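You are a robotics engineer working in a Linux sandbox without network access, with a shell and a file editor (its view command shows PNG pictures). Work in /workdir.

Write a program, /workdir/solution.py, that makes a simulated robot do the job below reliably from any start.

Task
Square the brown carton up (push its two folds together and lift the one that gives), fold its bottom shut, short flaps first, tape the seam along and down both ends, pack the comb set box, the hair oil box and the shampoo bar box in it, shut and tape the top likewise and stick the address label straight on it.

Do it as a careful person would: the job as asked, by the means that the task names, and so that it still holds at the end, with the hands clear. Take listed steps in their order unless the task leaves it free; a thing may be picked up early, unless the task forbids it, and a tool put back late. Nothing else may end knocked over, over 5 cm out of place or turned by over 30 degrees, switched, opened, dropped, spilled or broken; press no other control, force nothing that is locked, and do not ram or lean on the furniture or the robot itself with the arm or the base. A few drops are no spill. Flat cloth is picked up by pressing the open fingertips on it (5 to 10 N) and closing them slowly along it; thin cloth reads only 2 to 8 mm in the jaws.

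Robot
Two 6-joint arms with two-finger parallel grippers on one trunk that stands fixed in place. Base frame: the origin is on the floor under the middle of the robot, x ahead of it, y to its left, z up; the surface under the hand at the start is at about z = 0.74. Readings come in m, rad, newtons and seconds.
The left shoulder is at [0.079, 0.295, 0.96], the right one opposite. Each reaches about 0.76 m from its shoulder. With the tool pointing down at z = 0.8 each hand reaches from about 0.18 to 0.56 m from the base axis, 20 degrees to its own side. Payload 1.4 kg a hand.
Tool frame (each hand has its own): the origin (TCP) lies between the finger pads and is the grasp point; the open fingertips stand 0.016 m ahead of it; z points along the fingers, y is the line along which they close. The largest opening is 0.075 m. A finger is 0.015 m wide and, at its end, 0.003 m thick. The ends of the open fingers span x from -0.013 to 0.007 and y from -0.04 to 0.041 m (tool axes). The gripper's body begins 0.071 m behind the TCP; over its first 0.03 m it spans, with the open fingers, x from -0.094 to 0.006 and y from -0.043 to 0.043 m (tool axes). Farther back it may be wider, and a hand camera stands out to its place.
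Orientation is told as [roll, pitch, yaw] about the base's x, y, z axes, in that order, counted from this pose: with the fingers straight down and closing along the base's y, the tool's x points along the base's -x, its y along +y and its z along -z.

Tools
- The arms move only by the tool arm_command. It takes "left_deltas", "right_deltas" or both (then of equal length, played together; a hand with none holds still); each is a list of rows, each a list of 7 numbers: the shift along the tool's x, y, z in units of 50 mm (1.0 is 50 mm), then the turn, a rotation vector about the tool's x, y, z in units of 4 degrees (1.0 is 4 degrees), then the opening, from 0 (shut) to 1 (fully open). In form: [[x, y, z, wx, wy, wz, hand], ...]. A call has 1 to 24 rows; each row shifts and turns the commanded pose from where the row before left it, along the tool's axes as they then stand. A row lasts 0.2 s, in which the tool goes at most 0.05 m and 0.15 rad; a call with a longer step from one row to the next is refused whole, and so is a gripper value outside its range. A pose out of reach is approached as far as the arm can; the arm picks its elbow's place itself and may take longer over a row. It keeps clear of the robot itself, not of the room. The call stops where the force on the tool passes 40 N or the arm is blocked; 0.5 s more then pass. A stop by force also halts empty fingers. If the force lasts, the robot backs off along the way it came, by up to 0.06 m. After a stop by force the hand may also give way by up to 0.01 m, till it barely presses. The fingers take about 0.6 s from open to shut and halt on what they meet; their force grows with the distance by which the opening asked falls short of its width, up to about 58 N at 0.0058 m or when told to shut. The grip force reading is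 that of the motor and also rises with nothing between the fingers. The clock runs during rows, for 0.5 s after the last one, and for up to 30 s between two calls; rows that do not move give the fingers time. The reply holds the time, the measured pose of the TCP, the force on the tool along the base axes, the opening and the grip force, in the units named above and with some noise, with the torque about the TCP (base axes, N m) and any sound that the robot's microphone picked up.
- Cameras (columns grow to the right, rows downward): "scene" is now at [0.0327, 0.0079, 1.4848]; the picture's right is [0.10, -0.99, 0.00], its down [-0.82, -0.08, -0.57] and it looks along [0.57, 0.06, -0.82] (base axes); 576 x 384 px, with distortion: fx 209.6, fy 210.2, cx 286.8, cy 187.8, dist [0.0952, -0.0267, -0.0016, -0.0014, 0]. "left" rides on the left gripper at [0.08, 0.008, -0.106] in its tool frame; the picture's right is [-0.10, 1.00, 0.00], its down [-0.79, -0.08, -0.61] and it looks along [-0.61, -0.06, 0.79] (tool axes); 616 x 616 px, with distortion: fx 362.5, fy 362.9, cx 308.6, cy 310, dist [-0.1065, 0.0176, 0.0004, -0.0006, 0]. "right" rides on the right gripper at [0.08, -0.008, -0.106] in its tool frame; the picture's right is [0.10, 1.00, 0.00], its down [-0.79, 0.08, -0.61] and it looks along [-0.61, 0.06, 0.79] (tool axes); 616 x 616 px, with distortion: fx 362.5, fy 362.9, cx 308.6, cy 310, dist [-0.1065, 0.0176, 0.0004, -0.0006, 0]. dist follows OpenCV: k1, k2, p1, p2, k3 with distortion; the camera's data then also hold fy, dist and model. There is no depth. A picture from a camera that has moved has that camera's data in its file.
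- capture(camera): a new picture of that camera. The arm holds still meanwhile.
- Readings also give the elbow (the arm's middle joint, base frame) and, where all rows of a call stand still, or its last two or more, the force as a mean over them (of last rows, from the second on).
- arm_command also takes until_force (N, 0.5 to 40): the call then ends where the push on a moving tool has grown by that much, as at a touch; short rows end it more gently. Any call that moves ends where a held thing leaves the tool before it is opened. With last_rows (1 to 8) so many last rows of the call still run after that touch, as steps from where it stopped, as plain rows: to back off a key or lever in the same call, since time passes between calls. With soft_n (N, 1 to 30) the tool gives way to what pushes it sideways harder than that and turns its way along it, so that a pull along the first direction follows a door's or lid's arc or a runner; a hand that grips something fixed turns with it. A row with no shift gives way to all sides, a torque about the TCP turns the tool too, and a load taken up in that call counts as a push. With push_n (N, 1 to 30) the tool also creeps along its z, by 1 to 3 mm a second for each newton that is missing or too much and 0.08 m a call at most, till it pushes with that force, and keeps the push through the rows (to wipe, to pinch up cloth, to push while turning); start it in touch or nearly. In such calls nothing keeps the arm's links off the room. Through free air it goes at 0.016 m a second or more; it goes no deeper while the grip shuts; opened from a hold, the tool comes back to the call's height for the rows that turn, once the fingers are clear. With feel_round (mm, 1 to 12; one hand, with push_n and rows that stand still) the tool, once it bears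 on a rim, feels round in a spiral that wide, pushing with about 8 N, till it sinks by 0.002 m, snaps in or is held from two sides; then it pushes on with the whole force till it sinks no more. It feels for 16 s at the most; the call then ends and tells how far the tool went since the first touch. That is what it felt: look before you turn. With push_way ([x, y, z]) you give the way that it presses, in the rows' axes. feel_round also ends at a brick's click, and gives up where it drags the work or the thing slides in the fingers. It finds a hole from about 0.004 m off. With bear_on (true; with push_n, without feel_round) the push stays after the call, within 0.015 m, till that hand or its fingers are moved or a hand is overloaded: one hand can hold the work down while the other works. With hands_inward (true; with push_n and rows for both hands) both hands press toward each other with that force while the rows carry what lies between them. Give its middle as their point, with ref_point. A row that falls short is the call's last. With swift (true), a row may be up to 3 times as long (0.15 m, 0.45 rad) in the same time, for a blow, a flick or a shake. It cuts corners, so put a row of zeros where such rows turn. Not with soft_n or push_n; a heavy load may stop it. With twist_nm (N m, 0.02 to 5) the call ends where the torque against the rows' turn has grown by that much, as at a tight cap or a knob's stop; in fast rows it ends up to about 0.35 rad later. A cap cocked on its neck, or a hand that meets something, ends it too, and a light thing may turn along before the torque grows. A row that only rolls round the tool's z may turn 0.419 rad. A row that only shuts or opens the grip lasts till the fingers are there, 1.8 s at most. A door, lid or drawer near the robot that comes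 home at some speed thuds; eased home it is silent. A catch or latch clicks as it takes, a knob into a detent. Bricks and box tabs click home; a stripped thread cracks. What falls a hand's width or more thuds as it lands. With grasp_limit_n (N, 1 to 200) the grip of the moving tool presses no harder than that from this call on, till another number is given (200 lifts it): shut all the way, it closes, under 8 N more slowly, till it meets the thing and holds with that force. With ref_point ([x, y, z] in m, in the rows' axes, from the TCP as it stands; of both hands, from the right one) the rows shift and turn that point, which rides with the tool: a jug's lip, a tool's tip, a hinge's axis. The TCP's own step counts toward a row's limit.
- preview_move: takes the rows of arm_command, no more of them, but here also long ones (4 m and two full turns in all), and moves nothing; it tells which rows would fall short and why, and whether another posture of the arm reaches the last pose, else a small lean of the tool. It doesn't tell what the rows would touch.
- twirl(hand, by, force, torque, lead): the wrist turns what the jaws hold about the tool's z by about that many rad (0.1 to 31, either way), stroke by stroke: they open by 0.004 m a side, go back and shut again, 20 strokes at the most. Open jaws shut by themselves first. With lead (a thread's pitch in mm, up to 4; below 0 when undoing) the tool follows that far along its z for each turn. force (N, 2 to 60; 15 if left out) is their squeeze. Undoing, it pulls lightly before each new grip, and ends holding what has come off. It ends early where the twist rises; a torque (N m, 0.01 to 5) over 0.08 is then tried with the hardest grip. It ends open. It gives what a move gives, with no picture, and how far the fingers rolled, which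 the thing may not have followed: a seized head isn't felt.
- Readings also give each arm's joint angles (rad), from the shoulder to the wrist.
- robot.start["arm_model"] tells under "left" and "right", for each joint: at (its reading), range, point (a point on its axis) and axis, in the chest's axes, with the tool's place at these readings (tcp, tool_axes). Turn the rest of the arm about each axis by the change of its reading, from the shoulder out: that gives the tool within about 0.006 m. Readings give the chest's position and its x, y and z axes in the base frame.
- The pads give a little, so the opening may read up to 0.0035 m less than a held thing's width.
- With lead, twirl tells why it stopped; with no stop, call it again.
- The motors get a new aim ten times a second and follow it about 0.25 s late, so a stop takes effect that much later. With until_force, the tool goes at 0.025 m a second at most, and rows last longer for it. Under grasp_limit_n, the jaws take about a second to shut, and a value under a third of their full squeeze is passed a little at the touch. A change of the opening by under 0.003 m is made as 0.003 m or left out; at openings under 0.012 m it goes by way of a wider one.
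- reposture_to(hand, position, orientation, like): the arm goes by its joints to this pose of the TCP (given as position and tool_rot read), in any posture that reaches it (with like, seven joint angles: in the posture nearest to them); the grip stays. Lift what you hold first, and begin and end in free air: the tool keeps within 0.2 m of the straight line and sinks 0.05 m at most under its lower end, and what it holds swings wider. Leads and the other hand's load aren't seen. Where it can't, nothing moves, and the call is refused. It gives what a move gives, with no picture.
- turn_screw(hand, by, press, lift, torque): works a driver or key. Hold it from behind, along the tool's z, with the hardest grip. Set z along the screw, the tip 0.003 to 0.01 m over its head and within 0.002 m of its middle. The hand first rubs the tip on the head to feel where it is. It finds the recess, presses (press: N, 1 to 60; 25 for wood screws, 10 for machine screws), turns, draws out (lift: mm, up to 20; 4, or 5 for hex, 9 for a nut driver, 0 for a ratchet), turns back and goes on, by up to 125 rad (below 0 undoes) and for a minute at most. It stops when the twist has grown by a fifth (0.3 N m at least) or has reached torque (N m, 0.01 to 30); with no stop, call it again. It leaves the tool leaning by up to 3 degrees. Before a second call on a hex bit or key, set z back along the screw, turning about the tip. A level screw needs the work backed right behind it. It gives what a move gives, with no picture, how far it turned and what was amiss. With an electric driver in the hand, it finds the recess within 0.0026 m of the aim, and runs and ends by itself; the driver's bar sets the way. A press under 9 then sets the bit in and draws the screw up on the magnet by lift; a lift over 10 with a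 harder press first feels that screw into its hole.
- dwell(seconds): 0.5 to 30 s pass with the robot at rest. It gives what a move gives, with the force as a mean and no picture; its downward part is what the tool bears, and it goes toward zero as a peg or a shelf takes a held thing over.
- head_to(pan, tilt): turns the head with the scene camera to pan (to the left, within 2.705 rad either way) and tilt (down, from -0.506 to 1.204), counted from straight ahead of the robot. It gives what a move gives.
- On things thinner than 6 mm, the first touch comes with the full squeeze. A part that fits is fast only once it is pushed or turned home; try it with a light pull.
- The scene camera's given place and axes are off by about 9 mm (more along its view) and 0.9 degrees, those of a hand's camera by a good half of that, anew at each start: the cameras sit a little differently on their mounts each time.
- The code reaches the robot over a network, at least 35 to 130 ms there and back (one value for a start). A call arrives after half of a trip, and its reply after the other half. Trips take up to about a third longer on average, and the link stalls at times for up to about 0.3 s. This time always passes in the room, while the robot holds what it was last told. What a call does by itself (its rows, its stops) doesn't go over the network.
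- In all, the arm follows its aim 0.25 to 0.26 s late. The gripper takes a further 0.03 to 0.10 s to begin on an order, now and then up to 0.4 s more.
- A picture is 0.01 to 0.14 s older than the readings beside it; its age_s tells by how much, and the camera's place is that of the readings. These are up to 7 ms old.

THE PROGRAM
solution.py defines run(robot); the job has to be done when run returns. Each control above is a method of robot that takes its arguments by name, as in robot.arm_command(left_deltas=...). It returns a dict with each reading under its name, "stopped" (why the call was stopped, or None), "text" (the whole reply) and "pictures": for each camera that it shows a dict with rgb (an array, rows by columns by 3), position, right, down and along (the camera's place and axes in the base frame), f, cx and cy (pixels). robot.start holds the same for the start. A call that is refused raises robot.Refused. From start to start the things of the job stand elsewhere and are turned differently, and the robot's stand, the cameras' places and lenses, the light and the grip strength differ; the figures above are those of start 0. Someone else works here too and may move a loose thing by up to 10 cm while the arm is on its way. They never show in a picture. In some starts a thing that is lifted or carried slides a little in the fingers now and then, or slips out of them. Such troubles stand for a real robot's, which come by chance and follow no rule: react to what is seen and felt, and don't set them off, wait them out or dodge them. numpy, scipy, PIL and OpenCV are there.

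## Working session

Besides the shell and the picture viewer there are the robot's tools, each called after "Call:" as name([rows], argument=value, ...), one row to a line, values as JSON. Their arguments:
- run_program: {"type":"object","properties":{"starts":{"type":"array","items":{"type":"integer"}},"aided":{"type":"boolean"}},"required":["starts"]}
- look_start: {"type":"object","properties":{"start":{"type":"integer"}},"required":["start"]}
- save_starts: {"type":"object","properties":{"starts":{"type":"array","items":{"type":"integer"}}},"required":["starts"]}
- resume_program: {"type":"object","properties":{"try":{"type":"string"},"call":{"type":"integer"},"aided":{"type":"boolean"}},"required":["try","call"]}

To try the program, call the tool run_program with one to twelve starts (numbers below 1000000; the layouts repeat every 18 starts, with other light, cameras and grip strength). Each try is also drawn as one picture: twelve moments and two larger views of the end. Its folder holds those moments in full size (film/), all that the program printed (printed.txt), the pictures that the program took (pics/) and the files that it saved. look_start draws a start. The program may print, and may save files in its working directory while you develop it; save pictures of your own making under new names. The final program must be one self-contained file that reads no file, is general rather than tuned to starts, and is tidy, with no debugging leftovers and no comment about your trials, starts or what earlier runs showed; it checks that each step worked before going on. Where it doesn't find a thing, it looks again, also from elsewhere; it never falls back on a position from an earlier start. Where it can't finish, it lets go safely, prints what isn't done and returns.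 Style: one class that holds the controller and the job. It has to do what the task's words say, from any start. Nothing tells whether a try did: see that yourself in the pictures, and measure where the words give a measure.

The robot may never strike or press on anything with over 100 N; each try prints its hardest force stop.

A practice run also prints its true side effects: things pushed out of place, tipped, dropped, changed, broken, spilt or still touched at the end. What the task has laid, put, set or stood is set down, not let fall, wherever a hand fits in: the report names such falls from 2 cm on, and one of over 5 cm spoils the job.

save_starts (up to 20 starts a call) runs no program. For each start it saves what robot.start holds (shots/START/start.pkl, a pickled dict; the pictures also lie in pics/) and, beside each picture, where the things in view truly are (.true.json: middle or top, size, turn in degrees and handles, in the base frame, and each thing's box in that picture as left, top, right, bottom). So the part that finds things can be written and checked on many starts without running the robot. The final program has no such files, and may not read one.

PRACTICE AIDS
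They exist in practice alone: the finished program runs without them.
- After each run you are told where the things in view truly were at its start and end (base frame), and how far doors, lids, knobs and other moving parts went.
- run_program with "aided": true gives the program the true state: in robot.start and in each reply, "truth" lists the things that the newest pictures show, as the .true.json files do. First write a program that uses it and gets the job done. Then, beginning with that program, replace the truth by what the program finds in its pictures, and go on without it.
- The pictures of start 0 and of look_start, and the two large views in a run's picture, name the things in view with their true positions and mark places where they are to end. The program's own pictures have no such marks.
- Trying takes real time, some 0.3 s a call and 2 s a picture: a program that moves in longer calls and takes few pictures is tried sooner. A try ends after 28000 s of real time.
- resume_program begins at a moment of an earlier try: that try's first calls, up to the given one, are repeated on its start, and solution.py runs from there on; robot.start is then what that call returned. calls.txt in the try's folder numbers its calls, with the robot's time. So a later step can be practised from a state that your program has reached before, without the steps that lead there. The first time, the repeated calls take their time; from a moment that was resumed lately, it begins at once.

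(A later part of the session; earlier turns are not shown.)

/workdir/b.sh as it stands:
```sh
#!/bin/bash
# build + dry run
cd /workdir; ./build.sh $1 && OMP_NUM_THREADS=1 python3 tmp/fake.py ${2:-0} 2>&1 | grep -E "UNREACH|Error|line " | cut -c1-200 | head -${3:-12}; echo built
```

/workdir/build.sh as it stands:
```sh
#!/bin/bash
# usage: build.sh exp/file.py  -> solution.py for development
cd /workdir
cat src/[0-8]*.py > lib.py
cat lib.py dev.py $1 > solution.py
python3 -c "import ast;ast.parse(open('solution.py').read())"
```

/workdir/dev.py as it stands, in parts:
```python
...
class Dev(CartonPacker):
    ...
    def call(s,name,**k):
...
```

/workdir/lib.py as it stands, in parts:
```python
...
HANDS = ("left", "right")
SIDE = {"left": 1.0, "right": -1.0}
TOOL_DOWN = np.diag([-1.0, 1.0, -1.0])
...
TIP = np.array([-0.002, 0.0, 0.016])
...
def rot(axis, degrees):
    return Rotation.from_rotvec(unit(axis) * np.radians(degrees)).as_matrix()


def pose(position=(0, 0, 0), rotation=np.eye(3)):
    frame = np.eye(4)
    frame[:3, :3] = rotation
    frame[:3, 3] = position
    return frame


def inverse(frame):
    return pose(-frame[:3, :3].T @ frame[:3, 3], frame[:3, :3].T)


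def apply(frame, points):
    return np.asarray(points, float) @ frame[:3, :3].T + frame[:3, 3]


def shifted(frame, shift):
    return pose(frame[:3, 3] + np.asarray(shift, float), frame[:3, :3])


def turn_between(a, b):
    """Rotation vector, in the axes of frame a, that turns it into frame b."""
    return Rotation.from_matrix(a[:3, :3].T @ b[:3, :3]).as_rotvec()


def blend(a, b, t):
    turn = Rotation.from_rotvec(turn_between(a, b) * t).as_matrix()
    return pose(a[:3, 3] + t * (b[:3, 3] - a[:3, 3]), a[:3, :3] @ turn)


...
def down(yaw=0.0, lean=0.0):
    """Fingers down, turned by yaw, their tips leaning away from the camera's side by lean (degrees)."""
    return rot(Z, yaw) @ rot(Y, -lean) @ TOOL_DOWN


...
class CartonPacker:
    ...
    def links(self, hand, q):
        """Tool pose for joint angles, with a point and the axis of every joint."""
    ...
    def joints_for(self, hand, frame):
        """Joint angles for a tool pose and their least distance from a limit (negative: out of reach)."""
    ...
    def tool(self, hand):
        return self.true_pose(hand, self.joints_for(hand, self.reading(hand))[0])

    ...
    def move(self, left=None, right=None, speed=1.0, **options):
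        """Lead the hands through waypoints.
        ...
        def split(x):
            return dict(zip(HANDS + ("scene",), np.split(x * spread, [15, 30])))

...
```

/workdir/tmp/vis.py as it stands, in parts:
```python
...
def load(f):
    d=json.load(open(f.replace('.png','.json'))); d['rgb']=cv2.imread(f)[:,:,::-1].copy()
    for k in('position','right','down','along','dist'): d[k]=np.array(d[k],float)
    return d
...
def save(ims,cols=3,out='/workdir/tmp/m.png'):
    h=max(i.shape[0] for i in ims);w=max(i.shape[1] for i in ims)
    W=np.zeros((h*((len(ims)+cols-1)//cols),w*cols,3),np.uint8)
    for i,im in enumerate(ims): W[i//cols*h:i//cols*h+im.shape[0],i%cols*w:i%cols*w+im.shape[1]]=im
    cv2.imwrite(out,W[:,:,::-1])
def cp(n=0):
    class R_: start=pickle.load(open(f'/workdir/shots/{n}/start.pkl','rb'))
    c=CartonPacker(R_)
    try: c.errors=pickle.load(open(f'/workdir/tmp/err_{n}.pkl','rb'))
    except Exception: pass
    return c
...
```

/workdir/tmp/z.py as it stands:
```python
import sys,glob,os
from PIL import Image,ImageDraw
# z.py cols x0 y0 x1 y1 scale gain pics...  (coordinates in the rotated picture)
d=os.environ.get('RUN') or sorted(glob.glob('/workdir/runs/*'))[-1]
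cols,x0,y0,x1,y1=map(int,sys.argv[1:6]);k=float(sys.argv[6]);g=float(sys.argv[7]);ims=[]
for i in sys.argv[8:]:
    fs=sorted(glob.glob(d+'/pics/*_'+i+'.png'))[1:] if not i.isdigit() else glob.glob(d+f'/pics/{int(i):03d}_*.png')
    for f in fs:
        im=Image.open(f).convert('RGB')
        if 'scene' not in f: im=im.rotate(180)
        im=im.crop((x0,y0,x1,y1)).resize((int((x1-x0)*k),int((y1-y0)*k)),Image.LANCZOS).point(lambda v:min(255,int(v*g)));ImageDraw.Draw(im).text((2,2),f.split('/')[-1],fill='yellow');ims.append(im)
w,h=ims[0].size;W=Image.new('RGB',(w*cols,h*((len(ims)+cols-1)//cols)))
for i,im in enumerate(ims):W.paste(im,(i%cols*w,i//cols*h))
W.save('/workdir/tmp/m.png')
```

Call:
resume_program(try="018_start0", call=39, aided=true)

```text
start 0: the program ran to its end; ended at 74 s after 24 calls; force stops 0; side effects: none; picture: runs/027_start0/film.png
truly, at the start (base frame, m): brown carton middle [0.486, -0.035, 0.742], turned -89.0 degrees; comb set box middle [0.358, 0.193, 0.753], turned -91.0 degrees; brown carton inside top [0.441, -0.036, 0.828], turned -89.0 degrees; hair oil box middle [0.429, 0.188, 0.76], turned -95.0 degrees; shampoo bar box middle [0.516, 0.18, 0.756], turned -90.0 degrees; address label middle [0.606, 0.202, 0.815], turned -81.0 degrees; brown carton left bottom flap middle [0.395, -0.002, 0.749], turned to 0.0 degrees (shut 90.0, open 0.0); brown carton front bottom flap middle [0.392, -0.037, 0.742], turned to 0.0 degrees (shut 90.0, open 0.0); brown carton back bottom flap middle [0.396, -0.207, 0.752], turned to 0.0 degrees (shut 90.0, open 0.0); brown carton left wall middle [0.485, 0.0, 0.749], turned to 2.0 degrees (shut 90.0, open 0.0); brown carton back wall middle [0.489, -0.205, 0.752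], turned to 178.0 degrees (shut 90.0, open 0.0); label feeder middle [0.632, 0.206, 0.777], turned -81.0 degrees; brown carton left top flap middle [0.575, 0.002, 0.749], turned to 0.0 degrees (shut 90.0, open 0.0); brown carton front top flap middle [0.58, -0.033, 0.742], turned to 0.0 degrees (shut 90.0, open 0.0); brown carton back top flap middle [0.583, -0.203, 0.752], turned to 0.0 degrees (shut 90.0, open 0.0)
truly, at the end (base frame, m): brown carton middle [0.489, -0.032, 0.742], turned -89.0 degrees; comb set box middle [0.358, 0.193, 0.753], turned -91.0 degrees; brown carton inside top [0.445, -0.033, 0.829], turned -89.0 degrees; hair oil box middle [0.429, 0.188, 0.76], turned -95.0 degrees; shampoo bar box middle [0.516, 0.18, 0.756], turned -90.0 degrees; address label middle [0.606, 0.202, 0.815], turned -81.0 degrees; brown carton back bottom flap middle [0.397, -0.152, 0.867], turned to 0.0 degrees (shut 90.0, open 0.0); brown carton right bottom flap middle [0.402, -0.214, 0.803], turned to 0.0 degrees (shut 90.0, open 0.0); brown carton back wall middle [0.491, -0.151, 0.867], turned to 134.5 degrees (shut 90.0, open 0.0); brown carton left bottom flap middle [0.398, 0.028, 0.806], turned to 0.0 degrees (shut 90.0, open 0.0); brown carton right wall middle [0.492, -0.213, 0.803], turned to 45.5 degrees (shut 90.0, open 0.0); brown carton back top flap middle [0.585, -0.149, 0.867], turned to 0.0 degrees (shut 90.0, open 0.0); brown carton left wall middle [0.488, 0.03, 0.806], turned to 45.5 degrees (shut 90.0, open 0.0); brown carton front bottom flap middle [0.395, -0.034, 0.742], turned to -0.0 degrees (shut 90.0, open 0.0); brown carton right top flap middle [0.582, -0.211, 0.803], turned to -0.0 degrees (shut 90.0, open 0.0); red tape gun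 middle [0.495, -0.41, 0.769], turned -3.0 degrees
truly, parts that move: brown carton left bottom flap turns from 90 (shut) to 0 (open) degrees: 0 at the start, 0 to 0 on the way, 0 at the end; brown carton front bottom flap turns from 90 (shut) to 0 (open) degrees: 0 at the start, 0 to 0 on the way, -0 at the end; brown carton back bottom flap turns from 90 (shut) to 0 (open) degrees: 0 at the start, 0 to 0 on the way, 0 at the end; brown carton left wall turns from 90 (shut) to 0 (open) degrees: 2 at the start, 2 to 110.8 on the way, 45.5 at the end; brown carton back wall turns from 90 (shut) to 0 (open) degrees: 178 at the start, 69.2 to 178 on the way, 134.5 at the end; brown carton left top flap turns from 90 (shut) to 0 (open) degrees: 0 at the start, 0 to 0 on the way, 0 at the end; brown carton front top flap turns from 90 (shut) to 0 (open) degrees: 0 at the start, 0 to 0 on the way, 0 at the end; brown carton back top flap turns from 90 (shut) to 0 (open) degrees: 0 at the start, 0 to 0 on the way, 0 at the end
W=110.8  C=[0.489, -0.033, 0.742] -89.0/0
W=45.6  C=[0.489, -0.033, 0.742] -89.0/0
W=45.5  C=[0.489, -0.032, 0.742] -89.0/0
W=45.5  C=[0.489, -0.032, 0.742] -89.0/0
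=== MARK dragged at call 53
W=45.5  C=[0.489, -0.032, 0.742] -89.0/0
W=45.5  C=[0.489, -0.032, 0.742] -89.0/0
W=45.5  C=[0.489, -0.032, 0.742] -89.0/0
W=45.5  C=[0.489, -0.032, 0.742] -89.0/0
W=45.5  C=[0.489, -0.032, 0.742] -89.0/0
=== MARK square at call 63
```

```bash
cd /workdir; python3 tmp/z.py 3 140 90 440 290 2 1.2 scene
```

```text
(no output)
```

View /workdir/tmp/m.png

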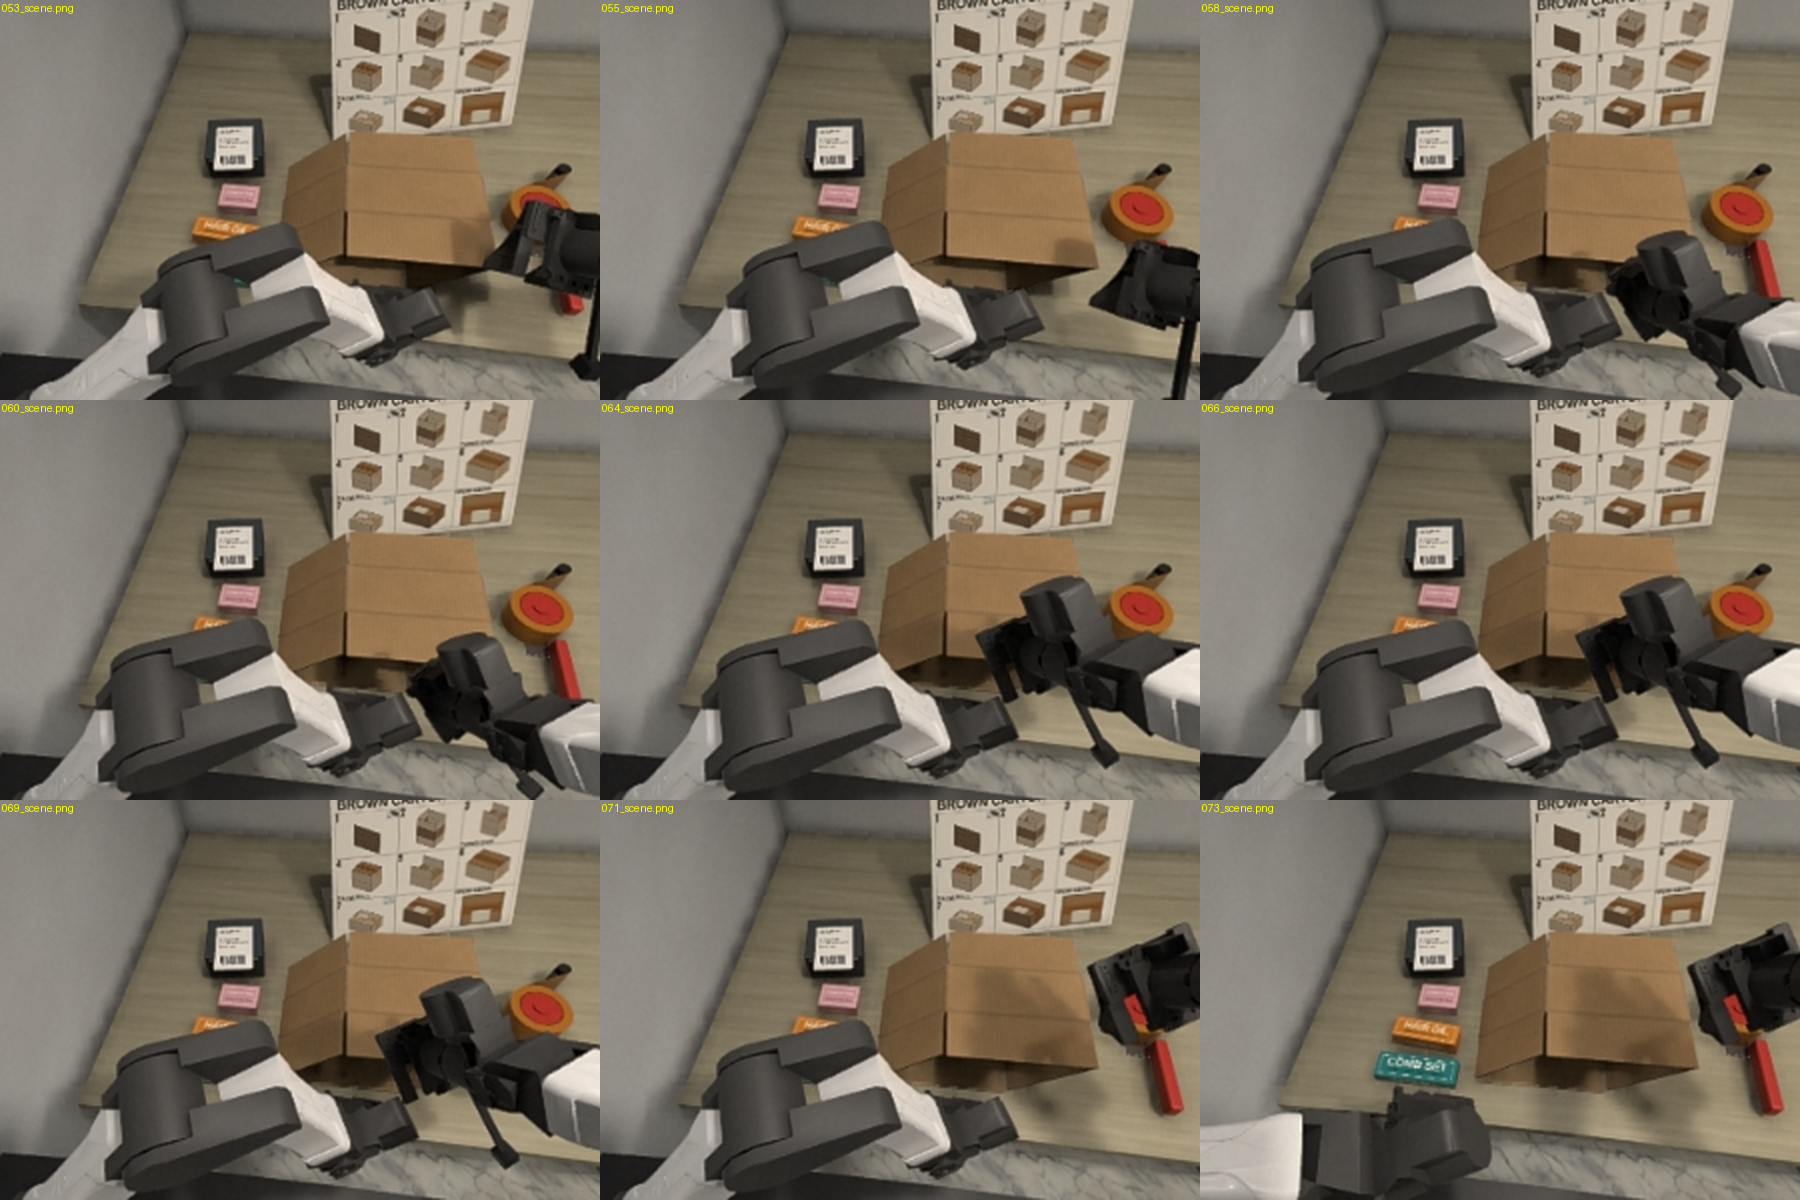

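```bash
cd /workdir; cat > tmp/lg.py <<'E'
# lg.py run first last : tips and forces per call
from vis import *
import glob
c=cp();d=glob.glob(f'/workdir/runs/{int(sys.argv[1]):03d}_*')[0];L=pickle.load(open(d+'/log.pkl','rb'))
for n,name,k,r,aim in L:
    if name!='arm_command' or not int(sys.argv[2])<=n<=int(sys.argv[3]): continue
    c.state=r
    print(n,' | '.join(f"{h[0]} {apply(c.tool(h),TIP).round(3)} d{((apply(c.tool(h),TIP)-apply(aim[h],TIP))*1e3).round(0)} F{r[h+'_contact_force']} w{r[h+'_gripper_width']}" for h in HANDS),(r['stopped'] or '')[:40])
E
cd tmp; python3 lg.py 27 44 54
```

```text
45 l [ 0.347 -0.048  0.756] d[-2.  7. -4.] F[1.5, -0.7, -1.2] w0.0 | r [ 0.298 -0.241  0.886] d[ 1. -0. -1.] F[1.4, -1.9, 0.1] w0.0 
47 l [ 0.337 -0.021  0.764] d[-41. -27.   9.] F[1.1, -4.1, -3.0] w0.0 | r [ 0.311 -0.184  0.827] d[-70. -60.  72.] F[0.0, -1.1, 2.3] w0.0 
48 l [ 0.331 -0.018  0.757] d[-47. -24.  11.] F[-1.3, 1.7, 2.3] w0.0 | r [ 0.303 -0.178  0.821] d[-78. -54.  75.] F[1.2, 1.1, 2.0] w0.0 
50 l [ 0.331 -0.018  0.757] d[-19.  42.  11.] F[-0.9, 1.1, 1.7] w0.0 | r [ 0.301 -0.18   0.819] d[-49.  10.  73.] F[2.1, -0.2, 1.1] w0.0 
52 l [ 0.324 -0.014  0.745] d[-26.  46.  -1.] F[0.2, 0.2, 2.1] w0.0 | r [ 0.266 -0.185  0.889] d[-62. 133.  13.] F[0.7, 0.7, -0.3] w0.0747 
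53 l [ 0.324 -0.014  0.745] d[-26.  46.  -1.] F[-0.6, -0.4, 2.4] w0.0 | r [ 0.346 -0.165  0.887] d[-72. 170.  29.] F[-3.7, -2.3, -0.5] w0.0747 
54 l [ 0.324 -0.014  0.745] d[-26.  46.  -1.] F[-0.3, -1.5, 2.0] w0.0 | r [ 0.338 -0.147  0.885] d[-80.  -1. -17.] F[-0.5, -1.4, 1.2] w0.0747 
```

```bash
cd /workdir; python3 - <<'E'
import pickle
L=pickle.load(open('runs/027_start0/log.pkl','rb'))
for n,name,k,r,aim in L:
    if name=='arm_command' and n in(41,47,48,52,54):
        print(n,r['stopped'],[l for l in r['text'].split('\n') if not any(l.startswith(p) for p in('time_s','left_','right_','chest','head pan'))], r['left_elbow'],r['right_elbow'])
print(L[-3][3].keys())
E
```

```text
47 None ['right hand out of reach, approached as far as the arm can: row 9 (row 9: the arm would meet the other arm; short by 0.006 m and 0.07 rad)', "left joints allow a turn about the tool's z of: [1.047, -2.618]", "right joints allow a turn about the tool's z of: [1.92, 0.0]"] [0.1341, 0.1309, 1.166] [0.0381, -0.3132, 1.22]
48 None ['right hand out of reach, approached as far as the arm can: row 2 (row 2: the arm would meet the other arm; short by 0.005 m and 0.017 rad)', "left joints allow a turn about the tool's z of: [0.698, 0.0]", "right joints allow a turn about the tool's z of: [1.92, 0.0]"] [0.1341, 0.1298, 1.1652] [0.041, -0.3112, 1.221]
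52 None ["right hand out of reach, approached as far as the arm can: row 7 (row 7: the arm would meet the robot's body; short by 0.005 m and 0.052 rad)", "left joints allow a turn about the tool's z of: [0.524, -1.047]", "right joints allow a turn about the tool's z of: [2.269, 0.0]"] [0.1361, 0.1261, 1.162] [-0.036, -0.374, 1.183]
54 None ['right hand out of reach, approached as far as the arm can: row 2 (row 2: the arm would meet the other arm; short by 0.009 m and 0.0 rad)', "right joints allow a turn about the tool's z of: [1.396, 0.0]"] [0.1361, 0.1261, 1.162] [0.0402, -0.313, 1.2202]
dict_keys(['stopped', 'text', 'taken', 'truth'])
```

```bash
cd /workdir; cat > exp/p1.py <<'E'
def experiment(c):
    def rows(h,frames):
        out=[];a=c.command[h]
        for f in frames:
            out.append([float(v) for v in(*(apply(inverse(a),f[:3,3])/.05),*(np.degrees(turn_between(a,f))/4),1.)]);a=f
        return out
    c.verbose=False
    t=time.time()
    for R,z in((down(0,0),.8),(down(0,60),.9)):
        r=c.call('preview_move',right_deltas=rows('right',[pose((x,-.2,z),R) for x in np.arange(.4,.1,-.02)]));print(r)
    r=c.call('preview_move',right_deltas=rows('right',[pose((.33,y,.98),down()) for y in np.arange(0,.3,.02)]));print(r)
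    r=c.call('preview_move',right_deltas=rows('right',[pose((.2,-.2,.8),down(0,60)),pose((.4,-.2,.8),down(0,60))]));print(r)
    print(time.time()-t)
E
./b.sh exp/p1.py
```

```text
built
```

Call:
run_program(starts=[0])

```text
start 0: the program ran to its end; ended at 0 s after 4 calls; force stops 0; side effects: none; picture: runs/028_start0/film.png
truly, at the start (base frame, m): brown carton middle [0.486, -0.035, 0.742], turned -89.0 degrees; comb set box middle [0.358, 0.193, 0.753], turned -91.0 degrees; brown carton inside top [0.441, -0.036, 0.828], turned -89.0 degrees; hair oil box middle [0.429, 0.188, 0.76], turned -95.0 degrees; shampoo bar box middle [0.516, 0.18, 0.756], turned -90.0 degrees; address label middle [0.606, 0.202, 0.815], turned -81.0 degrees; brown carton left bottom flap middle [0.395, -0.002, 0.749], turned to 0.0 degrees (shut 90.0, open 0.0); brown carton front bottom flap middle [0.392, -0.037, 0.742], turned to 0.0 degrees (shut 90.0, open 0.0); brown carton back bottom flap middle [0.396, -0.207, 0.752], turned to 0.0 degrees (shut 90.0, open 0.0); brown carton left wall middle [0.485, 0.0, 0.749], turned to 2.0 degrees (shut 90.0, open 0.0); brown carton back wall middle [0.489, -0.205, 0.752], turned to 178.0 degrees (shut 90.0, open 0.0); label feeder middle [0.632, 0.206, 0.777], turned -81.0 degrees; brown carton left top flap middle [0.575, 0.002, 0.749], turned to 0.0 degrees (shut 90.0, open 0.0); brown carton front top flap middle [0.58, -0.033, 0.742], turned to 0.0 degrees (shut 90.0, open 0.0); brown carton back top flap middle [0.583, -0.203, 0.752], turned to 0.0 degrees (shut 90.0, open 0.0)
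truly, at the end (base frame, m): brown carton middle [0.486, -0.035, 0.742], turned -89.0 degrees; comb set box middle [0.358, 0.193, 0.753], turned -91.0 degrees; brown carton inside top [0.441, -0.036, 0.828], turned -89.0 degrees; hair oil box middle [0.429, 0.188, 0.76], turned -95.0 degrees; shampoo bar box middle [0.516, 0.18, 0.756], turned -90.0 degrees; address label middle [0.606, 0.202, 0.815], turned -81.0 degrees; brown carton left bottom flap middle [0.395, -0.002, 0.749], turned to 0.0 degrees (shut 90.0, open 0.0); brown carton front bottom flap middle [0.392, -0.037, 0.742], turned to 0.0 degrees (shut 90.0, open 0.0); brown carton back bottom flap middle [0.396, -0.207, 0.752], turned to 0.0 degrees (shut 90.0, open 0.0); brown carton left wall middle [0.485, 0.0, 0.749], turned to 2.0 degrees (shut 90.0, open 0.0); brown carton back wall middle [0.489, -0.205, 0.752], turned to 178.0 degrees (shut 90.0, open 0.0); label feeder middle [0.632, 0.206, 0.777], turned -81.0 degrees; brown carton left top flap middle [0.575, 0.002, 0.749], turned to 0.0 degrees (shut 90.0, open 0.0); brown carton front top flap middle [0.58, -0.033, 0.742], turned to 0.0 degrees (shut 90.0, open 0.0); brown carton back top flap middle [0.583, -0.203, 0.752], turned to 0.0 degrees (shut 90.0, open 0.0)
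truly, parts that move: brown carton left bottom flap turns from 90 (shut) to 0 (open) degrees: 0 at the start, 0 to 0 on the way, 0 at the end; brown carton front bottom flap turns from 90 (shut) to 0 (open) degrees: 0 at the start, 0 to 0 on the way, 0 at the end; brown carton back bottom flap turns from 90 (shut) to 0 (open) degrees: 0 at the start, 0 to 0 on the way, 0 at the end; brown carton left wall turns from 90 (shut) to 0 (open) degrees: 2 at the start, 2 to 2 on the way, 2 at the end; brown carton back wall turns from 90 (shut) to 0 (open) degrees: 178 at the start, 178 to 178 on the way, 178 at the end; brown carton left top flap turns from 90 (shut) to 0 (open) degrees: 0 at the start, 0 to 0 on the way, 0 at the end; brown carton front top flap turns from 90 (shut) to 0 (open) degrees: 0 at the start, 0 to 0 on the way, 0 at the end; brown carton back top flap turns from 90 (shut) to 0 (open) degrees: 0 at the start, 0 to 0 on the way, 0 at the end
{'stopped': None, 'text': "right hand would fall short: row 13, 14, 15, 16 (row 13: the arm would meet the robot's body; short by 0.012 m and 0.0 rad; no clear posture reaches the last pose from here)", 'right hand would fall short': "row 13, 14, 15, 16 (row 13: the arm would meet the robot's body; short by 0.012 m and 0.0 rad; no clear posture reaches the last pose from here)", 'pictures': {}}
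{'stopped': None, 'text': "right hand would fall short: row 9, 10, 11, 12, 13, 14, 15, 16 (row 9: the arm would meet the robot's body; short by 0.015 m and 0.0 rad; no clear posture reaches the last pose from here)", 'right hand would fall short': "row 9, 10, 11, 12, 13, 14, 15, 16 (row 9: the arm would meet the robot's body; short by 0.015 m and 0.0 rad; no clear posture reaches the last pose from here)", 'pictures': {}}
{'stopped': None, 'text': 'right hand would fall short: row 1, 2, 3, 4, 5, 6, 7, 8, 9, 10, 11, 12, 13, 14, 15 (row 1: joint 4 at its end (1 is at the shoulder); short by 0.006 m and 0.0 rad; no clear posture reaches the last pose from here)', 'right hand would fall short': 'row 1, 2, 3, 4, 5, 6, 7, 8, 9, 10, 11, 12, 13, 14, 15 (row 1: joint 4 at its end (1 is at the shoulder); short by 0.006 m and 0.0 rad; no clear posture reaches the last pose from here)', 'pictures': {}}
{'stopped': None, 'text': "right hand would fall short: row 1, 2 (row 1: the arm would meet the robot's body; short by 0.064 m and 0.279 rad; another posture of the arm reaches the last pose)", 'right hand would fall short': "row 1, 2 (row 1: the arm would meet the robot's body; short by 0.064 m and 0.279 rad; another posture of the arm reaches the last pose)", 'pictures': {}}
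0.6971144676208496
```

```bash
cd /workdir; cat > exp/p2.py <<'E'
import re
def experiment(c):
    rng=np.random.default_rng(0);c.verbose=False
    def rows(h,frames):
        out=[];a=c.command[h]
        for f in frames:
            out.append([float(v) for v in(*(apply(inverse(a),f[:3,3])/.05),*(np.degrees(turn_between(a,f))/4),1.)]);a=f
        return out
    def path(h,goal,n):
        a=c.joints_for(h,c.command[h])[0];b=c.joints_for(h,goal)[0]
        return [c.links(h,a+(b-a)*t)[0] for t in np.arange(1,n+1)/n]
    def rnd(h):
        return rot(X,rng.uniform(-70,70))@rot(Y,-rng.uniform(-25,95))@rot(Z,rng.uniform(-110,110))@TOOL_DOWN
    c.move(left=pose((.3,.27,1.0),down(0,20)),right=pose((.38,-.27,1.0),down(0,20)))
    D=[];t=time.time();fake=hasattr(c.robot,'st')
    def ask(P):
        try: r=c.call('preview_move',**{h+'_deltas':rows(h,p) for h,p in P.items()})
        except Exception as e: print(e);return
        D.append((P,r['text'],{h:c.command[h] for h in HANDS}))
    while len(D)<(5 if fake else 700):
        R=rnd('right');p=np.array([.45,rng.uniform(-.5,.12),rng.uniform(.76,1.2)])
        L=[pose(p-X*.015*i,R) for i in range(30)];ok=[c.joints_for('right',f)[1]>.03 for f in L]
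        if not any(ok): continue
        i=ok.index(True);j=i
        while j<30 and ok[j]: j+=1
        i=max(i,j-20)
        if j-i<6 or min(L[j-1][0,3],apply(L[j-1],(-.044,0,-.17))[0])>.2: continue
        ask({'right':path('right',L[i],4)+L[i+1:j]})
    while len(D)<(10 if fake else 1500):
        m=np.array([rng.uniform(.3,.5),rng.uniform(-.12,.12),rng.uniform(.8,1.1)]);P={}
        for h in HANDS:
            R=rnd(h);p=m+rng.uniform(-.08,.08,3)
            L=[pose(p+Y*SIDE[h]*.01*i,R) for i in range(20,-1,-1)]
            if min(c.joints_for(h,f)[1] for f in L[::5])<.03: break
            P[h]=path(h,L[0],4)+L[1:]
        else: ask(P)
    pickle.dump((D,c.chest),open('probe.pkl','wb'));print(time.time()-t)
    for d in D[:3]+D[-3:]:print(d[1][:250])
E
time ./b.sh exp/p2.py
```

```text
built
real	0m0.715s
user	0m0.530s
sys	0m0.075s
```

Call:
run_program(starts=[0], aided=true)

```text
start 0: the program ran to its end; ended at 3 s after 11 calls; force stops 0; side effects: none; picture: runs/029_start0/film.png
truly, at the start (base frame, m): brown carton middle [0.486, -0.035, 0.742], turned -89.0 degrees; comb set box middle [0.358, 0.193, 0.753], turned -91.0 degrees; brown carton inside top [0.441, -0.036, 0.828], turned -89.0 degrees; hair oil box middle [0.429, 0.188, 0.76], turned -95.0 degrees; shampoo bar box middle [0.516, 0.18, 0.756], turned -90.0 degrees; address label middle [0.606, 0.202, 0.815], turned -81.0 degrees; brown carton left bottom flap middle [0.395, -0.002, 0.749], turned to 0.0 degrees (shut 90.0, open 0.0); brown carton front bottom flap middle [0.392, -0.037, 0.742], turned to 0.0 degrees (shut 90.0, open 0.0); brown carton back bottom flap middle [0.396, -0.207, 0.752], turned to 0.0 degrees (shut 90.0, open 0.0); brown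 carton left wall middle [0.485, 0.0, 0.749], turned to 2.0 degrees (shut 90.0, open 0.0); brown carton back wall middle [0.489, -0.205, 0.752], turned to 178.0 degrees (shut 90.0, open 0.0); label feeder middle [0.632, 0.206, 0.777], turned -81.0 degrees; brown carton left top flap middle [0.575, 0.002, 0.749], turned to 0.0 degrees (shut 90.0, open 0.0); brown carton front top flap middle [0.58, -0.033, 0.742], turned to 0.0 degrees (shut 90.0, open 0.0); brown carton back top flap middle [0.583, -0.203, 0.752], turned to 0.0 degrees (shut 90.0, open 0.0)
truly, at the end (base frame, m): brown carton middle [0.486, -0.035, 0.742], turned -89.0 degrees; comb set box middle [0.358, 0.193, 0.753], turned -91.0 degrees; brown carton inside top [0.441, -0.036, 0.828], turned -89.0 degrees; hair oil box middle [0.429, 0.188, 0.76], turned -95.0 degrees; shampoo bar box middle [0.516, 0.18, 0.756], turned -90.0 degrees; address label middle [0.606, 0.202, 0.815], turned -81.0 degrees; brown carton back bottom flap middle [0.396, -0.207, 0.752], turned to 0.0 degrees (shut 90.0, open 0.0); brown carton back wall middle [0.489, -0.205, 0.752], turned to 178.0 degrees (shut 90.0, open 0.0); red tape gun middle [0.483, -0.404, 0.769], turned 2.0 degrees; brown carton back top flap middle [0.583, -0.203, 0.752], turned to 0.0 degrees (shut 90.0, open 0.0); brown carton front bottom flap middle [0.392, -0.037, 0.742], turned to 0.0 degrees (shut 90.0, open 0.0); brown carton left bottom flap middle [0.395, -0.002, 0.749], turned to 0.0 degrees (shut 90.0, open 0.0); brown carton left wall middle [0.485, 0.0, 0.749], turned to 2.0 degrees (shut 90.0, open 0.0); brown carton front top flap middle [0.58, -0.033, 0.742], turned to 0.0 degrees (shut 90.0, open 0.0); label feeder middle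 [0.632, 0.206, 0.777], turned -81.0 degrees; brown carton left top flap middle [0.575, 0.002, 0.749], turned to 0.0 degrees (shut 90.0, open 0.0)
truly, parts that move: brown carton left bottom flap turns from 90 (shut) to 0 (open) degrees: 0 at the start, 0 to 0 on the way, 0 at the end; brown carton front bottom flap turns from 90 (shut) to 0 (open) degrees: 0 at the start, 0 to 0 on the way, 0 at the end; brown carton back bottom flap turns from 90 (shut) to 0 (open) degrees: 0 at the start, 0 to 0 on the way, 0 at the end; brown carton left wall turns from 90 (shut) to 0 (open) degrees: 2 at the start, 2 to 2 on the way, 2 at the end; brown carton back wall turns from 90 (shut) to 0 (open) degrees: 178 at the start, 178 to 178 on the way, 178 at the end; brown carton left top flap turns from 90 (shut) to 0 (open) degrees: 0 at the start, 0 to 0 on the way, 0 at the end; brown carton front top flap turns from 90 (shut) to 0 (open) degrees: 0 at the start, 0 to 0 on the way, 0 at the end; brown carton back top flap turns from 90 (shut) to 0 (open) degrees: 0 at the start, 0 to 0 on the way, 0 at the end
1.8608949184417725
every row is in reach
right hand would fall short: row 18, 19, 20, 21, 22, 23 (row 18: the arm would meet the robot's body; short by 0.011 m and 0.0 rad; no clear posture reaches the last pose from here)
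right hand would fall short: row 7, 8, 9, 10, 11, 12, 13, 14, 15, 16, 17, 18, 19, 20, 21, 22, 23 (row 7: the arm would meet the robot's body; short by 0.011 m and 0.0 rad; no clear posture reaches the last pose from here)
left hand would fall short: row 24 (row 24: the arm would meet the other arm; short by 0.013 m and 0.0 rad; another posture of the arm reaches the last pose)
right hand would fall short: row 24 (row 24: the arm would meet the other arm; short by 0.00
left hand would fall short: row 14, 15, 16 (row 14: the arm would meet the other arm; short by 0.009 m and 0.0 rad; another posture of the arm reaches the last pose)
right hand would fall short: row 15, 16 (row 15: the arm would meet the other arm; s
every row is in reach
```

```bash
cd /workdir; sed -i "s/fake=hasattr(c.robot,'st')/fake=type(c.robot).__name__=='Fake'/; s/for d in D\[:3\].*//" exp/p2.py; ./b.sh exp/p2.py
```

```text
built
```

Call:
run_program(starts=[0], aided=true)

```text
start 0: the program ran to its end; ended at 86 s after 1501 calls; force stops 0; side effects: none; picture: runs/030_start0/film.png
truly, at the start (base frame, m): brown carton middle [0.486, -0.035, 0.742], turned -89.0 degrees; comb set box middle [0.358, 0.193, 0.753], turned -91.0 degrees; brown carton inside top [0.441, -0.036, 0.828], turned -89.0 degrees; hair oil box middle [0.429, 0.188, 0.76], turned -95.0 degrees; shampoo bar box middle [0.516, 0.18, 0.756], turned -90.0 degrees; address label middle [0.606, 0.202, 0.815], turned -81.0 degrees; brown carton left bottom flap middle [0.395, -0.002, 0.749], turned to 0.0 degrees (shut 90.0, open 0.0); brown carton front bottom flap middle [0.392, -0.037, 0.742], turned to 0.0 degrees (shut 90.0, open 0.0); brown carton back bottom flap middle [0.396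, -0.207, 0.752], turned to 0.0 degrees (shut 90.0, open 0.0); brown carton left wall middle [0.485, 0.0, 0.749], turned to 2.0 degrees (shut 90.0, open 0.0); brown carton back wall middle [0.489, -0.205, 0.752], turned to 178.0 degrees (shut 90.0, open 0.0); label feeder middle [0.632, 0.206, 0.777], turned -81.0 degrees; brown carton left top flap middle [0.575, 0.002, 0.749], turned to 0.0 degrees (shut 90.0, open 0.0); brown carton front top flap middle [0.58, -0.033, 0.742], turned to 0.0 degrees (shut 90.0, open 0.0); brown carton back top flap middle [0.583, -0.203, 0.752], turned to 0.0 degrees (shut 90.0, open 0.0)
truly, at the end (base frame, m): brown carton middle [0.486, -0.035, 0.742], turned -89.0 degrees; comb set box middle [0.358, 0.193, 0.753], turned -91.0 degrees; brown carton inside top [0.441, -0.036, 0.828], turned -89.0 degrees; hair oil box middle [0.429, 0.188, 0.76], turned -95.0 degrees; shampoo bar box middle [0.516, 0.18, 0.756], turned -90.0 degrees; address label middle [0.606, 0.202, 0.815], turned -81.0 degrees; brown carton back bottom flap middle [0.396, -0.207, 0.752], turned to 0.0 degrees (shut 90.0, open 0.0); brown carton back wall middle [0.489, -0.205, 0.752], turned to 178.0 degrees (shut 90.0, open 0.0); red tape gun middle [0.483, -0.404, 0.769], turned 2.0 degrees; brown carton back top flap middle [0.583, -0.203, 0.752], turned to 0.0 degrees (shut 90.0, open 0.0); brown carton front bottom flap middle [0.392, -0.037, 0.742], turned to 0.0 degrees (shut 90.0, open 0.0); brown carton left bottom flap middle [0.395, -0.002, 0.749], turned to 0.0 degrees (shut 90.0, open 0.0); brown carton left wall middle [0.485, 0.0, 0.749], turned to 2.0 degrees (shut 90.0, open 0.0); brown carton front top flap middle [0.58, -0.033, 0.742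], turned to 0.0 degrees (shut 90.0, open 0.0); label feeder middle [0.632, 0.206, 0.777], turned -81.0 degrees; brown carton left top flap middle [0.575, 0.002, 0.749], turned to 0.0 degrees (shut 90.0, open 0.0)
truly, parts that move: brown carton left bottom flap turns from 90 (shut) to 0 (open) degrees: 0 at the start, 0 to 0 on the way, 0 at the end; brown carton front bottom flap turns from 90 (shut) to 0 (open) degrees: 0 at the start, 0 to 0 on the way, 0 at the end; brown carton back bottom flap turns from 90 (shut) to 0 (open) degrees: 0 at the start, 0 to 0 on the way, 0 at the end; brown carton left wall turns from 90 (shut) to 0 (open) degrees: 2 at the start, 2 to 2 on the way, 2 at the end; brown carton back wall turns from 90 (shut) to 0 (open) degrees: 178 at the start, 178 to 178 on the way, 178 at the end; brown carton left top flap turns from 90 (shut) to 0 (open) degrees: 0 at the start, 0 to 0 on the way, 0 at the end; brown carton front top flap turns from 90 (shut) to 0 (open) degrees: 0 at the start, 0 to 0 on the way, 0 at the end; brown carton back top flap turns from 90 (shut) to 0 (open) degrees: 0 at the start, 0 to 0 on the way, 0 at the end
261.3411798477173
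```

```bash
cd /workdir/tmp; cat > col.py <<'E'
from vis import *
import re
c=cp();D,chest=pickle.load(open('/workdir/runs/030_start0/probe.pkl','rb'));c.chest=chest
def st(h,F):
    q=c.joints_for(h,F)[0];_,P,A=c.links(h,q);return F,P,A
B=[];Fr=[];AA=[];AF=[]
import collections;cnt=collections.Counter()
for P,t,_ in D:
    m=[(int(a),b,float(s)) for a,b,s in re.findall(r'\(row (\d+): (.*?); short by ([\d.]+) m',t)]
    cnt[m and min(m)[1] or 'free']+=1
    if len(P)==1:
        L=P['right']
        if not m: Fr.append(st('right',L[-1]))
        elif 'body' in m[0][1] and m[0][0]>4 and m[0][2]<.02: B.append(st('right',shifted(L[m[0][0]-1],X*m[0][2])))
    else:
        if not m: AF.append([st(h,P[h][-1]) for h in HANDS])
        elif 'other arm' in min(m)[1] and min(m)[0]>4:
            i=min(m)[0]-1;AA.append([st(h,blend(P[h][i-1],P[h][i],.5)) for h in HANDS])
print(cnt,len(B),len(Fr),len(AA),len(AF))
def pack(S): return [np.array([s[i] for s in S]) for i in range(3)]
H0=np.array([[-.003,.033,0,.015],[-.02,.035,-.035,.025],[-.07,.028,-.075,.03],[-.02,.028,-.075,.03],[-.044,0,-.115,.045],[-.044,0,-.166,.04],[.08,0,-.11,.025],[.03,0,-.125,.015]])
def spheres(S,p):
    F,P,A=S;H=p[:32].reshape(8,4).copy();H[4:,1]=0;H=np.vstack([H,H[:4]*(1,-1,1,1)])
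    C=np.einsum('nij,kj->nki',F[:,:3,:3],H[:,:3])+F[:,None,:3,3]
    e,w,s=P[:,2],P[:,3],P[:,1]
    arm=np.stack([w,w+(e-w)*.25,w+(e-w)*.5,w+(e-w)*.75,e,e+(s-e)*.33,e+(s-e)*.66],1)
    return np.concatenate([C,arm],1),np.r_[H[:,3],p[32:39]]
def body(C,r,p):
    lo=np.array([-.3,-p[40],p[42]]);hi=np.array([p[39],p[40],p[41]])
    d=np.maximum(lo-C,C-hi);d1=np.linalg.norm(np.maximum(d,0),axis=-1)+np.minimum(d.max(-1),0)-r
    d2=np.hypot(C[...,0]-p[43],C[...,1])-p[44]-r
    d3=np.hypot(np.hypot(C[...,0]-.06,C[...,1]+.3),np.maximum(C[...,2]-p[45],0)+np.maximum(.9-C[...,2],0))-p[46]-r
    return np.minimum(np.minimum(d1,d2),np.where(np.arange(C.shape[1])<13,d3,1))[:,:16].min(1),d1,d2
B,Fr=pack(B),pack(Fr);AA=[pack([a[i] for a in AA]) for i in(0,1)];AF=[pack([a[i] for a in AF]) for i in(0,1)]
def aa(S,p):
    (a,r),(b,_)=spheres(S[0],p),spheres(S[1],p)
    return (np.linalg.norm(a[:,:,None]-b[:,None],axis=-1)-r[:,None]-r).min((1,2))
p0=np.r_[H0.ravel(),.04,.035,.035,.04,.05,.05,.05,.13,.38,.93,.85,0,.04,1.0,.06]
def res(p,parts=False):
    r=[body(*spheres(B,p),p)[0],np.minimum(body(*spheres(Fr,p),p)[0],0),aa(AA,p),np.minimum(aa(AF,p),0)]
    return r if parts else np.concatenate(r+[(p-p0)*.3])
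print([x.std().round(4) for x in res(p0,1)],[np.median(x).round(4) for x in res(p0,1)])
p=least_squares(res,p0,loss='soft_l1',f_scale=.005,max_nfev=40).x
print(p[:32].reshape(8,4),p[32:39],p[39:]);print([np.percentile(x,[1,10,50,90,99]).round(3) for x in res(p,1)])
r=res(p,1)[0];C,rr=spheres(B,p)
for i in np.argsort(-abs(r))[:12]: k=np.argmin(C[i,:13,0]-rr[:13]);print(r[i].round(3),k,C[i,k],C[i,5])
E
time OMP_NUM_THREADS=1 python3 col.py
```

```text
Counter({'free': 914, "the arm would meet the robot's body": 343, 'the arm would meet the other arm': 242, 'joint 5 at its end (1 is at the shoulder)': 1}) 294 366 233 548
[np.float64(0.0309), np.float64(0.0121), np.float64(0.0272), np.float64(0.0197)] [np.float64(-0.0046), np.float64(0.0), np.float64(-0.012), np.float64(-0.0204)]
[[ 0.0066  0.0808  0.0002  0.0124]
 [-0.0243  0.0341 -0.0495  0.0114]
 [-0.1425  0.0742 -0.0606  0.0165]
 [-0.0118  0.0515 -0.0999  0.0091]
 [-0.0336  0.     -0.1411  0.0123]
 [-0.0991 -0.     -0.1682  0.0186]
 [ 0.1076  0.     -0.1142  0.0089]
 [ 0.0415  0.     -0.1404  0.0119]] [ 0.0157  0.0123 -0.0066  0.0155  0.039   0.0609  0.0445] [0.2878 0.4707 0.8892 0.899  0.0057 0.0095 0.9884 0.0454]
[array([-0.014, -0.006,  0.   ,  0.011,  0.027]), array([-0.009, -0.001,  0.   ,  0.   ,  0.   ]), array([-0.015, -0.006,  0.005,  0.024,  0.04 ]), array([-0.015, -0.007,  0.   ,  0.   ,  0.   ])]
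0.044 6 [-0.0506 -0.0263  1.1158] [ 0.1192 -0.1345  1.1866]
0.029 12 [ 0.0828 -0.3128  1.1509] [ 0.154  -0.3654  1.1692]
0.027 8 [ 0.0246 -0.2228  0.9625] [ 0.199  -0.2477  1.085 ]
0.027 12 [ 0.0744 -0.2935  1.1123] [ 0.1549 -0.2634  1.1409]
0.022 12 [ 0.0624 -0.3021  1.1078] [ 0.1243 -0.3572  1.1442]
0.022 0 [-0.0324 -0.0672  0.9301] [ 0.0451 -0.0307  1.1268]
0.019 6 [ 0.1064 -0.5234  0.9599] [ 0.3125 -0.5607  0.9185]
0.019 12 [ 0.0554 -0.3011  1.1055] [ 0.1338 -0.2736  1.1438]
0.018 5 [ 0.0585 -0.0921  1.0363] [ 0.0585 -0.0921  1.0363]
0.018 12 [ 0.0673 -0.2788  1.0945] [ 0.0925 -0.1894  1.122 ]
-0.018 5 [ 0.0113 -0.0085  1.2245] [ 0.0113 -0.0085  1.2245]
0.018 6 [-0.0481 -0.0331  1.0898] [ 0.0864 -0.0299  1.2556]
real	0m30.674s
user	0m25.454s
sys	0m3.626s
```

```bash
cd /workdir/tmp; sed -n '1,/^B,Fr=pack/p' col.py > col0.py; cat > col2.py <<'E'
exec(open('col0.py').read())
p=np.r_[H0.ravel(),np.zeros(7)]
ims=[]
for ylo,yhi in((-.6,-.38),(-.38,-.22),(-.22,-.08),(-.08,.2)):
    im=np.full((650,450,3),255,np.uint8);f=lambda P:(int((P[0]+.1)*1000),int((1.35-P[2])*1000))
    for x in np.arange(-.1,.35,.05): cv2.line(im,f((x,0,.7)),f((x,0,1.35)),(220,220,220));cv2.putText(im,f'{x:.2f}',f((x,0,.71)),0,.35,(0,0,0))
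    for z in np.arange(.7,1.35,.05): cv2.line(im,f((-.1,0,z)),f((.35,0,z)),(220,220,220));cv2.putText(im,f'{z:.2f}',f((-.1,0,z)),0,.35,(0,0,0))
    for S in(B,Fr):
        C,_=spheres(S,p)
        for k,col in((0,(255,0,0)),(8,(255,0,0)),(5,(0,150,0)),(6,(0,0,255)),(2,(255,150,0)),(10,(255,150,0)),(12,(0,0,0))):
            for P in C[:,k]:
                if ylo<P[1]<yhi: cv2.circle(im,f(P),2,col,-1 if S is B else 1)
    ims.append(im)
save(ims,4)
E
python3 col2.py
```

```text
Counter({'free': 914, "the arm would meet the robot's body": 343, 'the arm would meet the other arm': 242, 'joint 5 at its end (1 is at the shoulder)': 1}) 294 366 233 548
```

View /workdir/tmp/m.png

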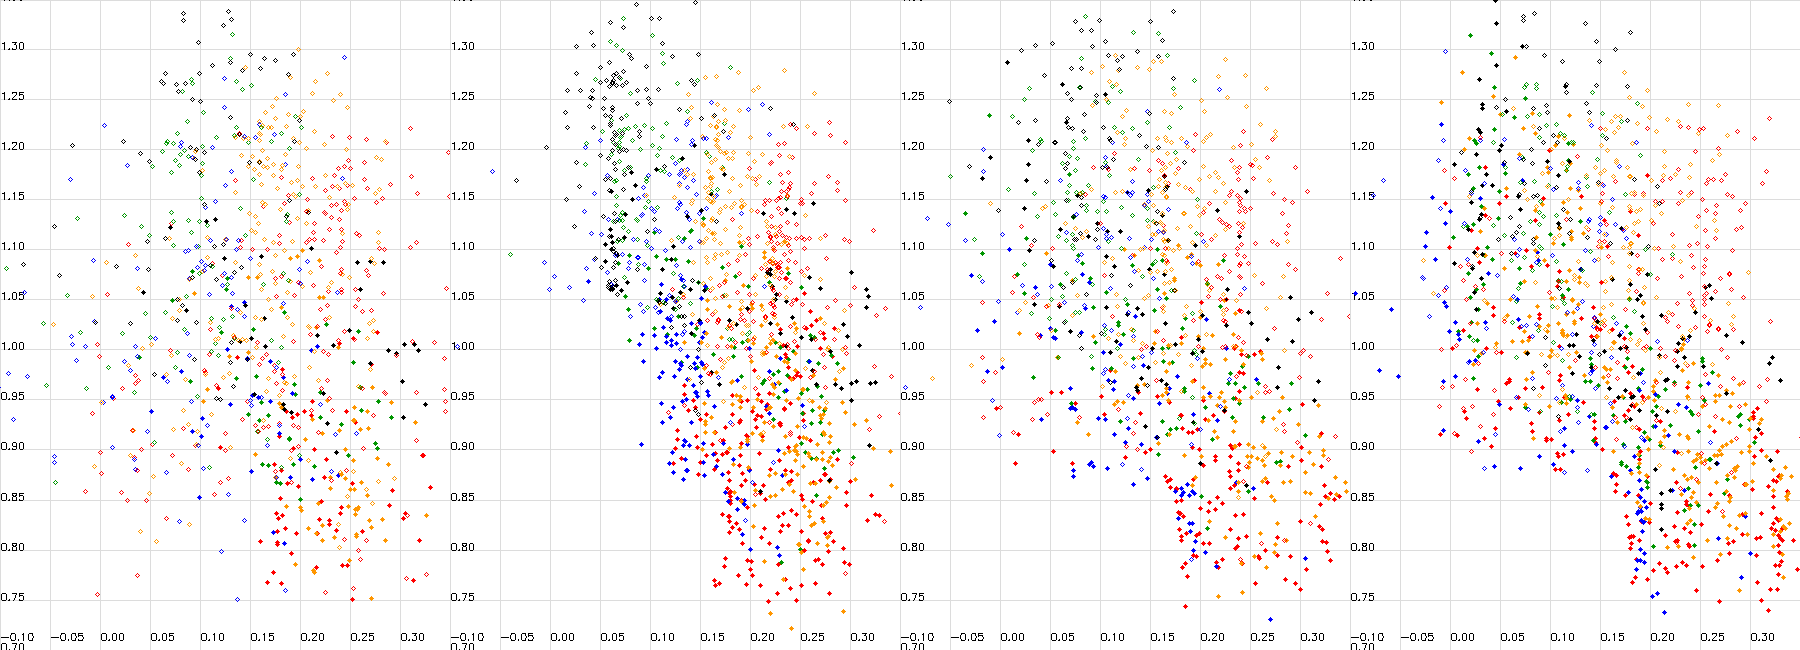

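```bash
cd /workdir/tmp; python3 - <<'E'
s=open('col.py').read()
s=s.replace("p0=np.r_[H0.ravel(),.04,.035,.035,.04,.05,.05,.05,.13,.38,.93,.85,0,.04,1.0,.06]","H0[:,3]=[.012,.015,.022,.022,.035,.033,.025,.012];p0=np.r_[H0.ravel(),.035,.025,.025,.03,.05,.04,.04,.155,.42,.845,.5,-.03,.02,.97,.045]")
s=s.replace("(p-p0)*.3","(p-p0)*np.r_[np.ones(39)*1.,np.ones(8)*.2]").replace("loss='soft_l1',f_scale=.005","loss='soft_l1',f_scale=.008")
open('col.py','w').write(s)
E
time OMP_NUM_THREADS=1 python3 col.py
```

```text
Counter({'free': 914, "the arm would meet the robot's body": 343, 'the arm would meet the other arm': 242, 'joint 5 at its end (1 is at the shoulder)': 1}) 294 366 233 548
[np.float64(0.0107), np.float64(0.0014), np.float64(0.0269), np.float64(0.0144)] [np.float64(0.0138), np.float64(0.0), np.float64(0.0), np.float64(-0.0082)]
[[ 0.0031  0.0418  0.0061  0.0109]
 [-0.015   0.0599 -0.0476  0.0125]
 [-0.1135  0.0486 -0.0681  0.0181]
 [-0.0087  0.0543 -0.103   0.0091]
 [-0.0304 -0.     -0.1722  0.01  ]
 [-0.0985  0.     -0.1954  0.0211]
 [ 0.0932  0.     -0.1299  0.0102]
 [ 0.0221  0.     -0.1205  0.0104]] [0.0121 0.0094 0.0178 0.02   0.0325 0.0454 0.04  ] [ 0.1592  0.4265  0.8656  0.5    -0.0322  0.0239  0.9732  0.0585]
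[array([-0.023, -0.01 ,  0.   ,  0.012,  0.035]), array([-0.009,  0.   ,  0.   ,  0.   ,  0.   ]), array([-0.012, -0.006,  0.007,  0.026,  0.053]), array([-0.02 , -0.009,  0.   ,  0.   ,  0.   ])]
0.038 5 [0.2183 0.0785 0.8687] [0.2183 0.0785 0.8687]
0.037 5 [0.2189 0.0105 0.8185] [0.2189 0.0105 0.8185]
0.036 12 [ 0.2052 -0.0218  0.8803] [ 0.2206 -0.013   0.8841]
0.035 5 [0.2152 0.0173 0.8391] [0.2152 0.0173 0.8391]
0.034 12 [ 0.2002 -0.1539  0.8864] [ 0.2336 -0.0863  0.916 ]
0.033 5 [-0.0232 -0.0951  1.1519] [-0.0232 -0.0951  1.1519]
0.03 5 [0.2106 0.1855 0.8499] [0.2106 0.1855 0.8499]
0.03 3 [ 0.198  -0.3383  0.7788] [ 0.2294 -0.2048  0.7516]
0.029 5 [-0.0009  0.0772  1.2258] [-0.0009  0.0772  1.2258]
-0.029 11 [ 0.1123 -0.3068  0.958 ] [ 0.1274 -0.4444  0.9384]
0.028 5 [-0.0051  0.0822  1.2549] [-0.0051  0.0822  1.2549]
0.028 6 [ 0.0941 -0.2362  1.0813] [ 0.1177 -0.0486  1.0087]
real	0m33.325s
user	0m28.342s
sys	0m3.612s
```

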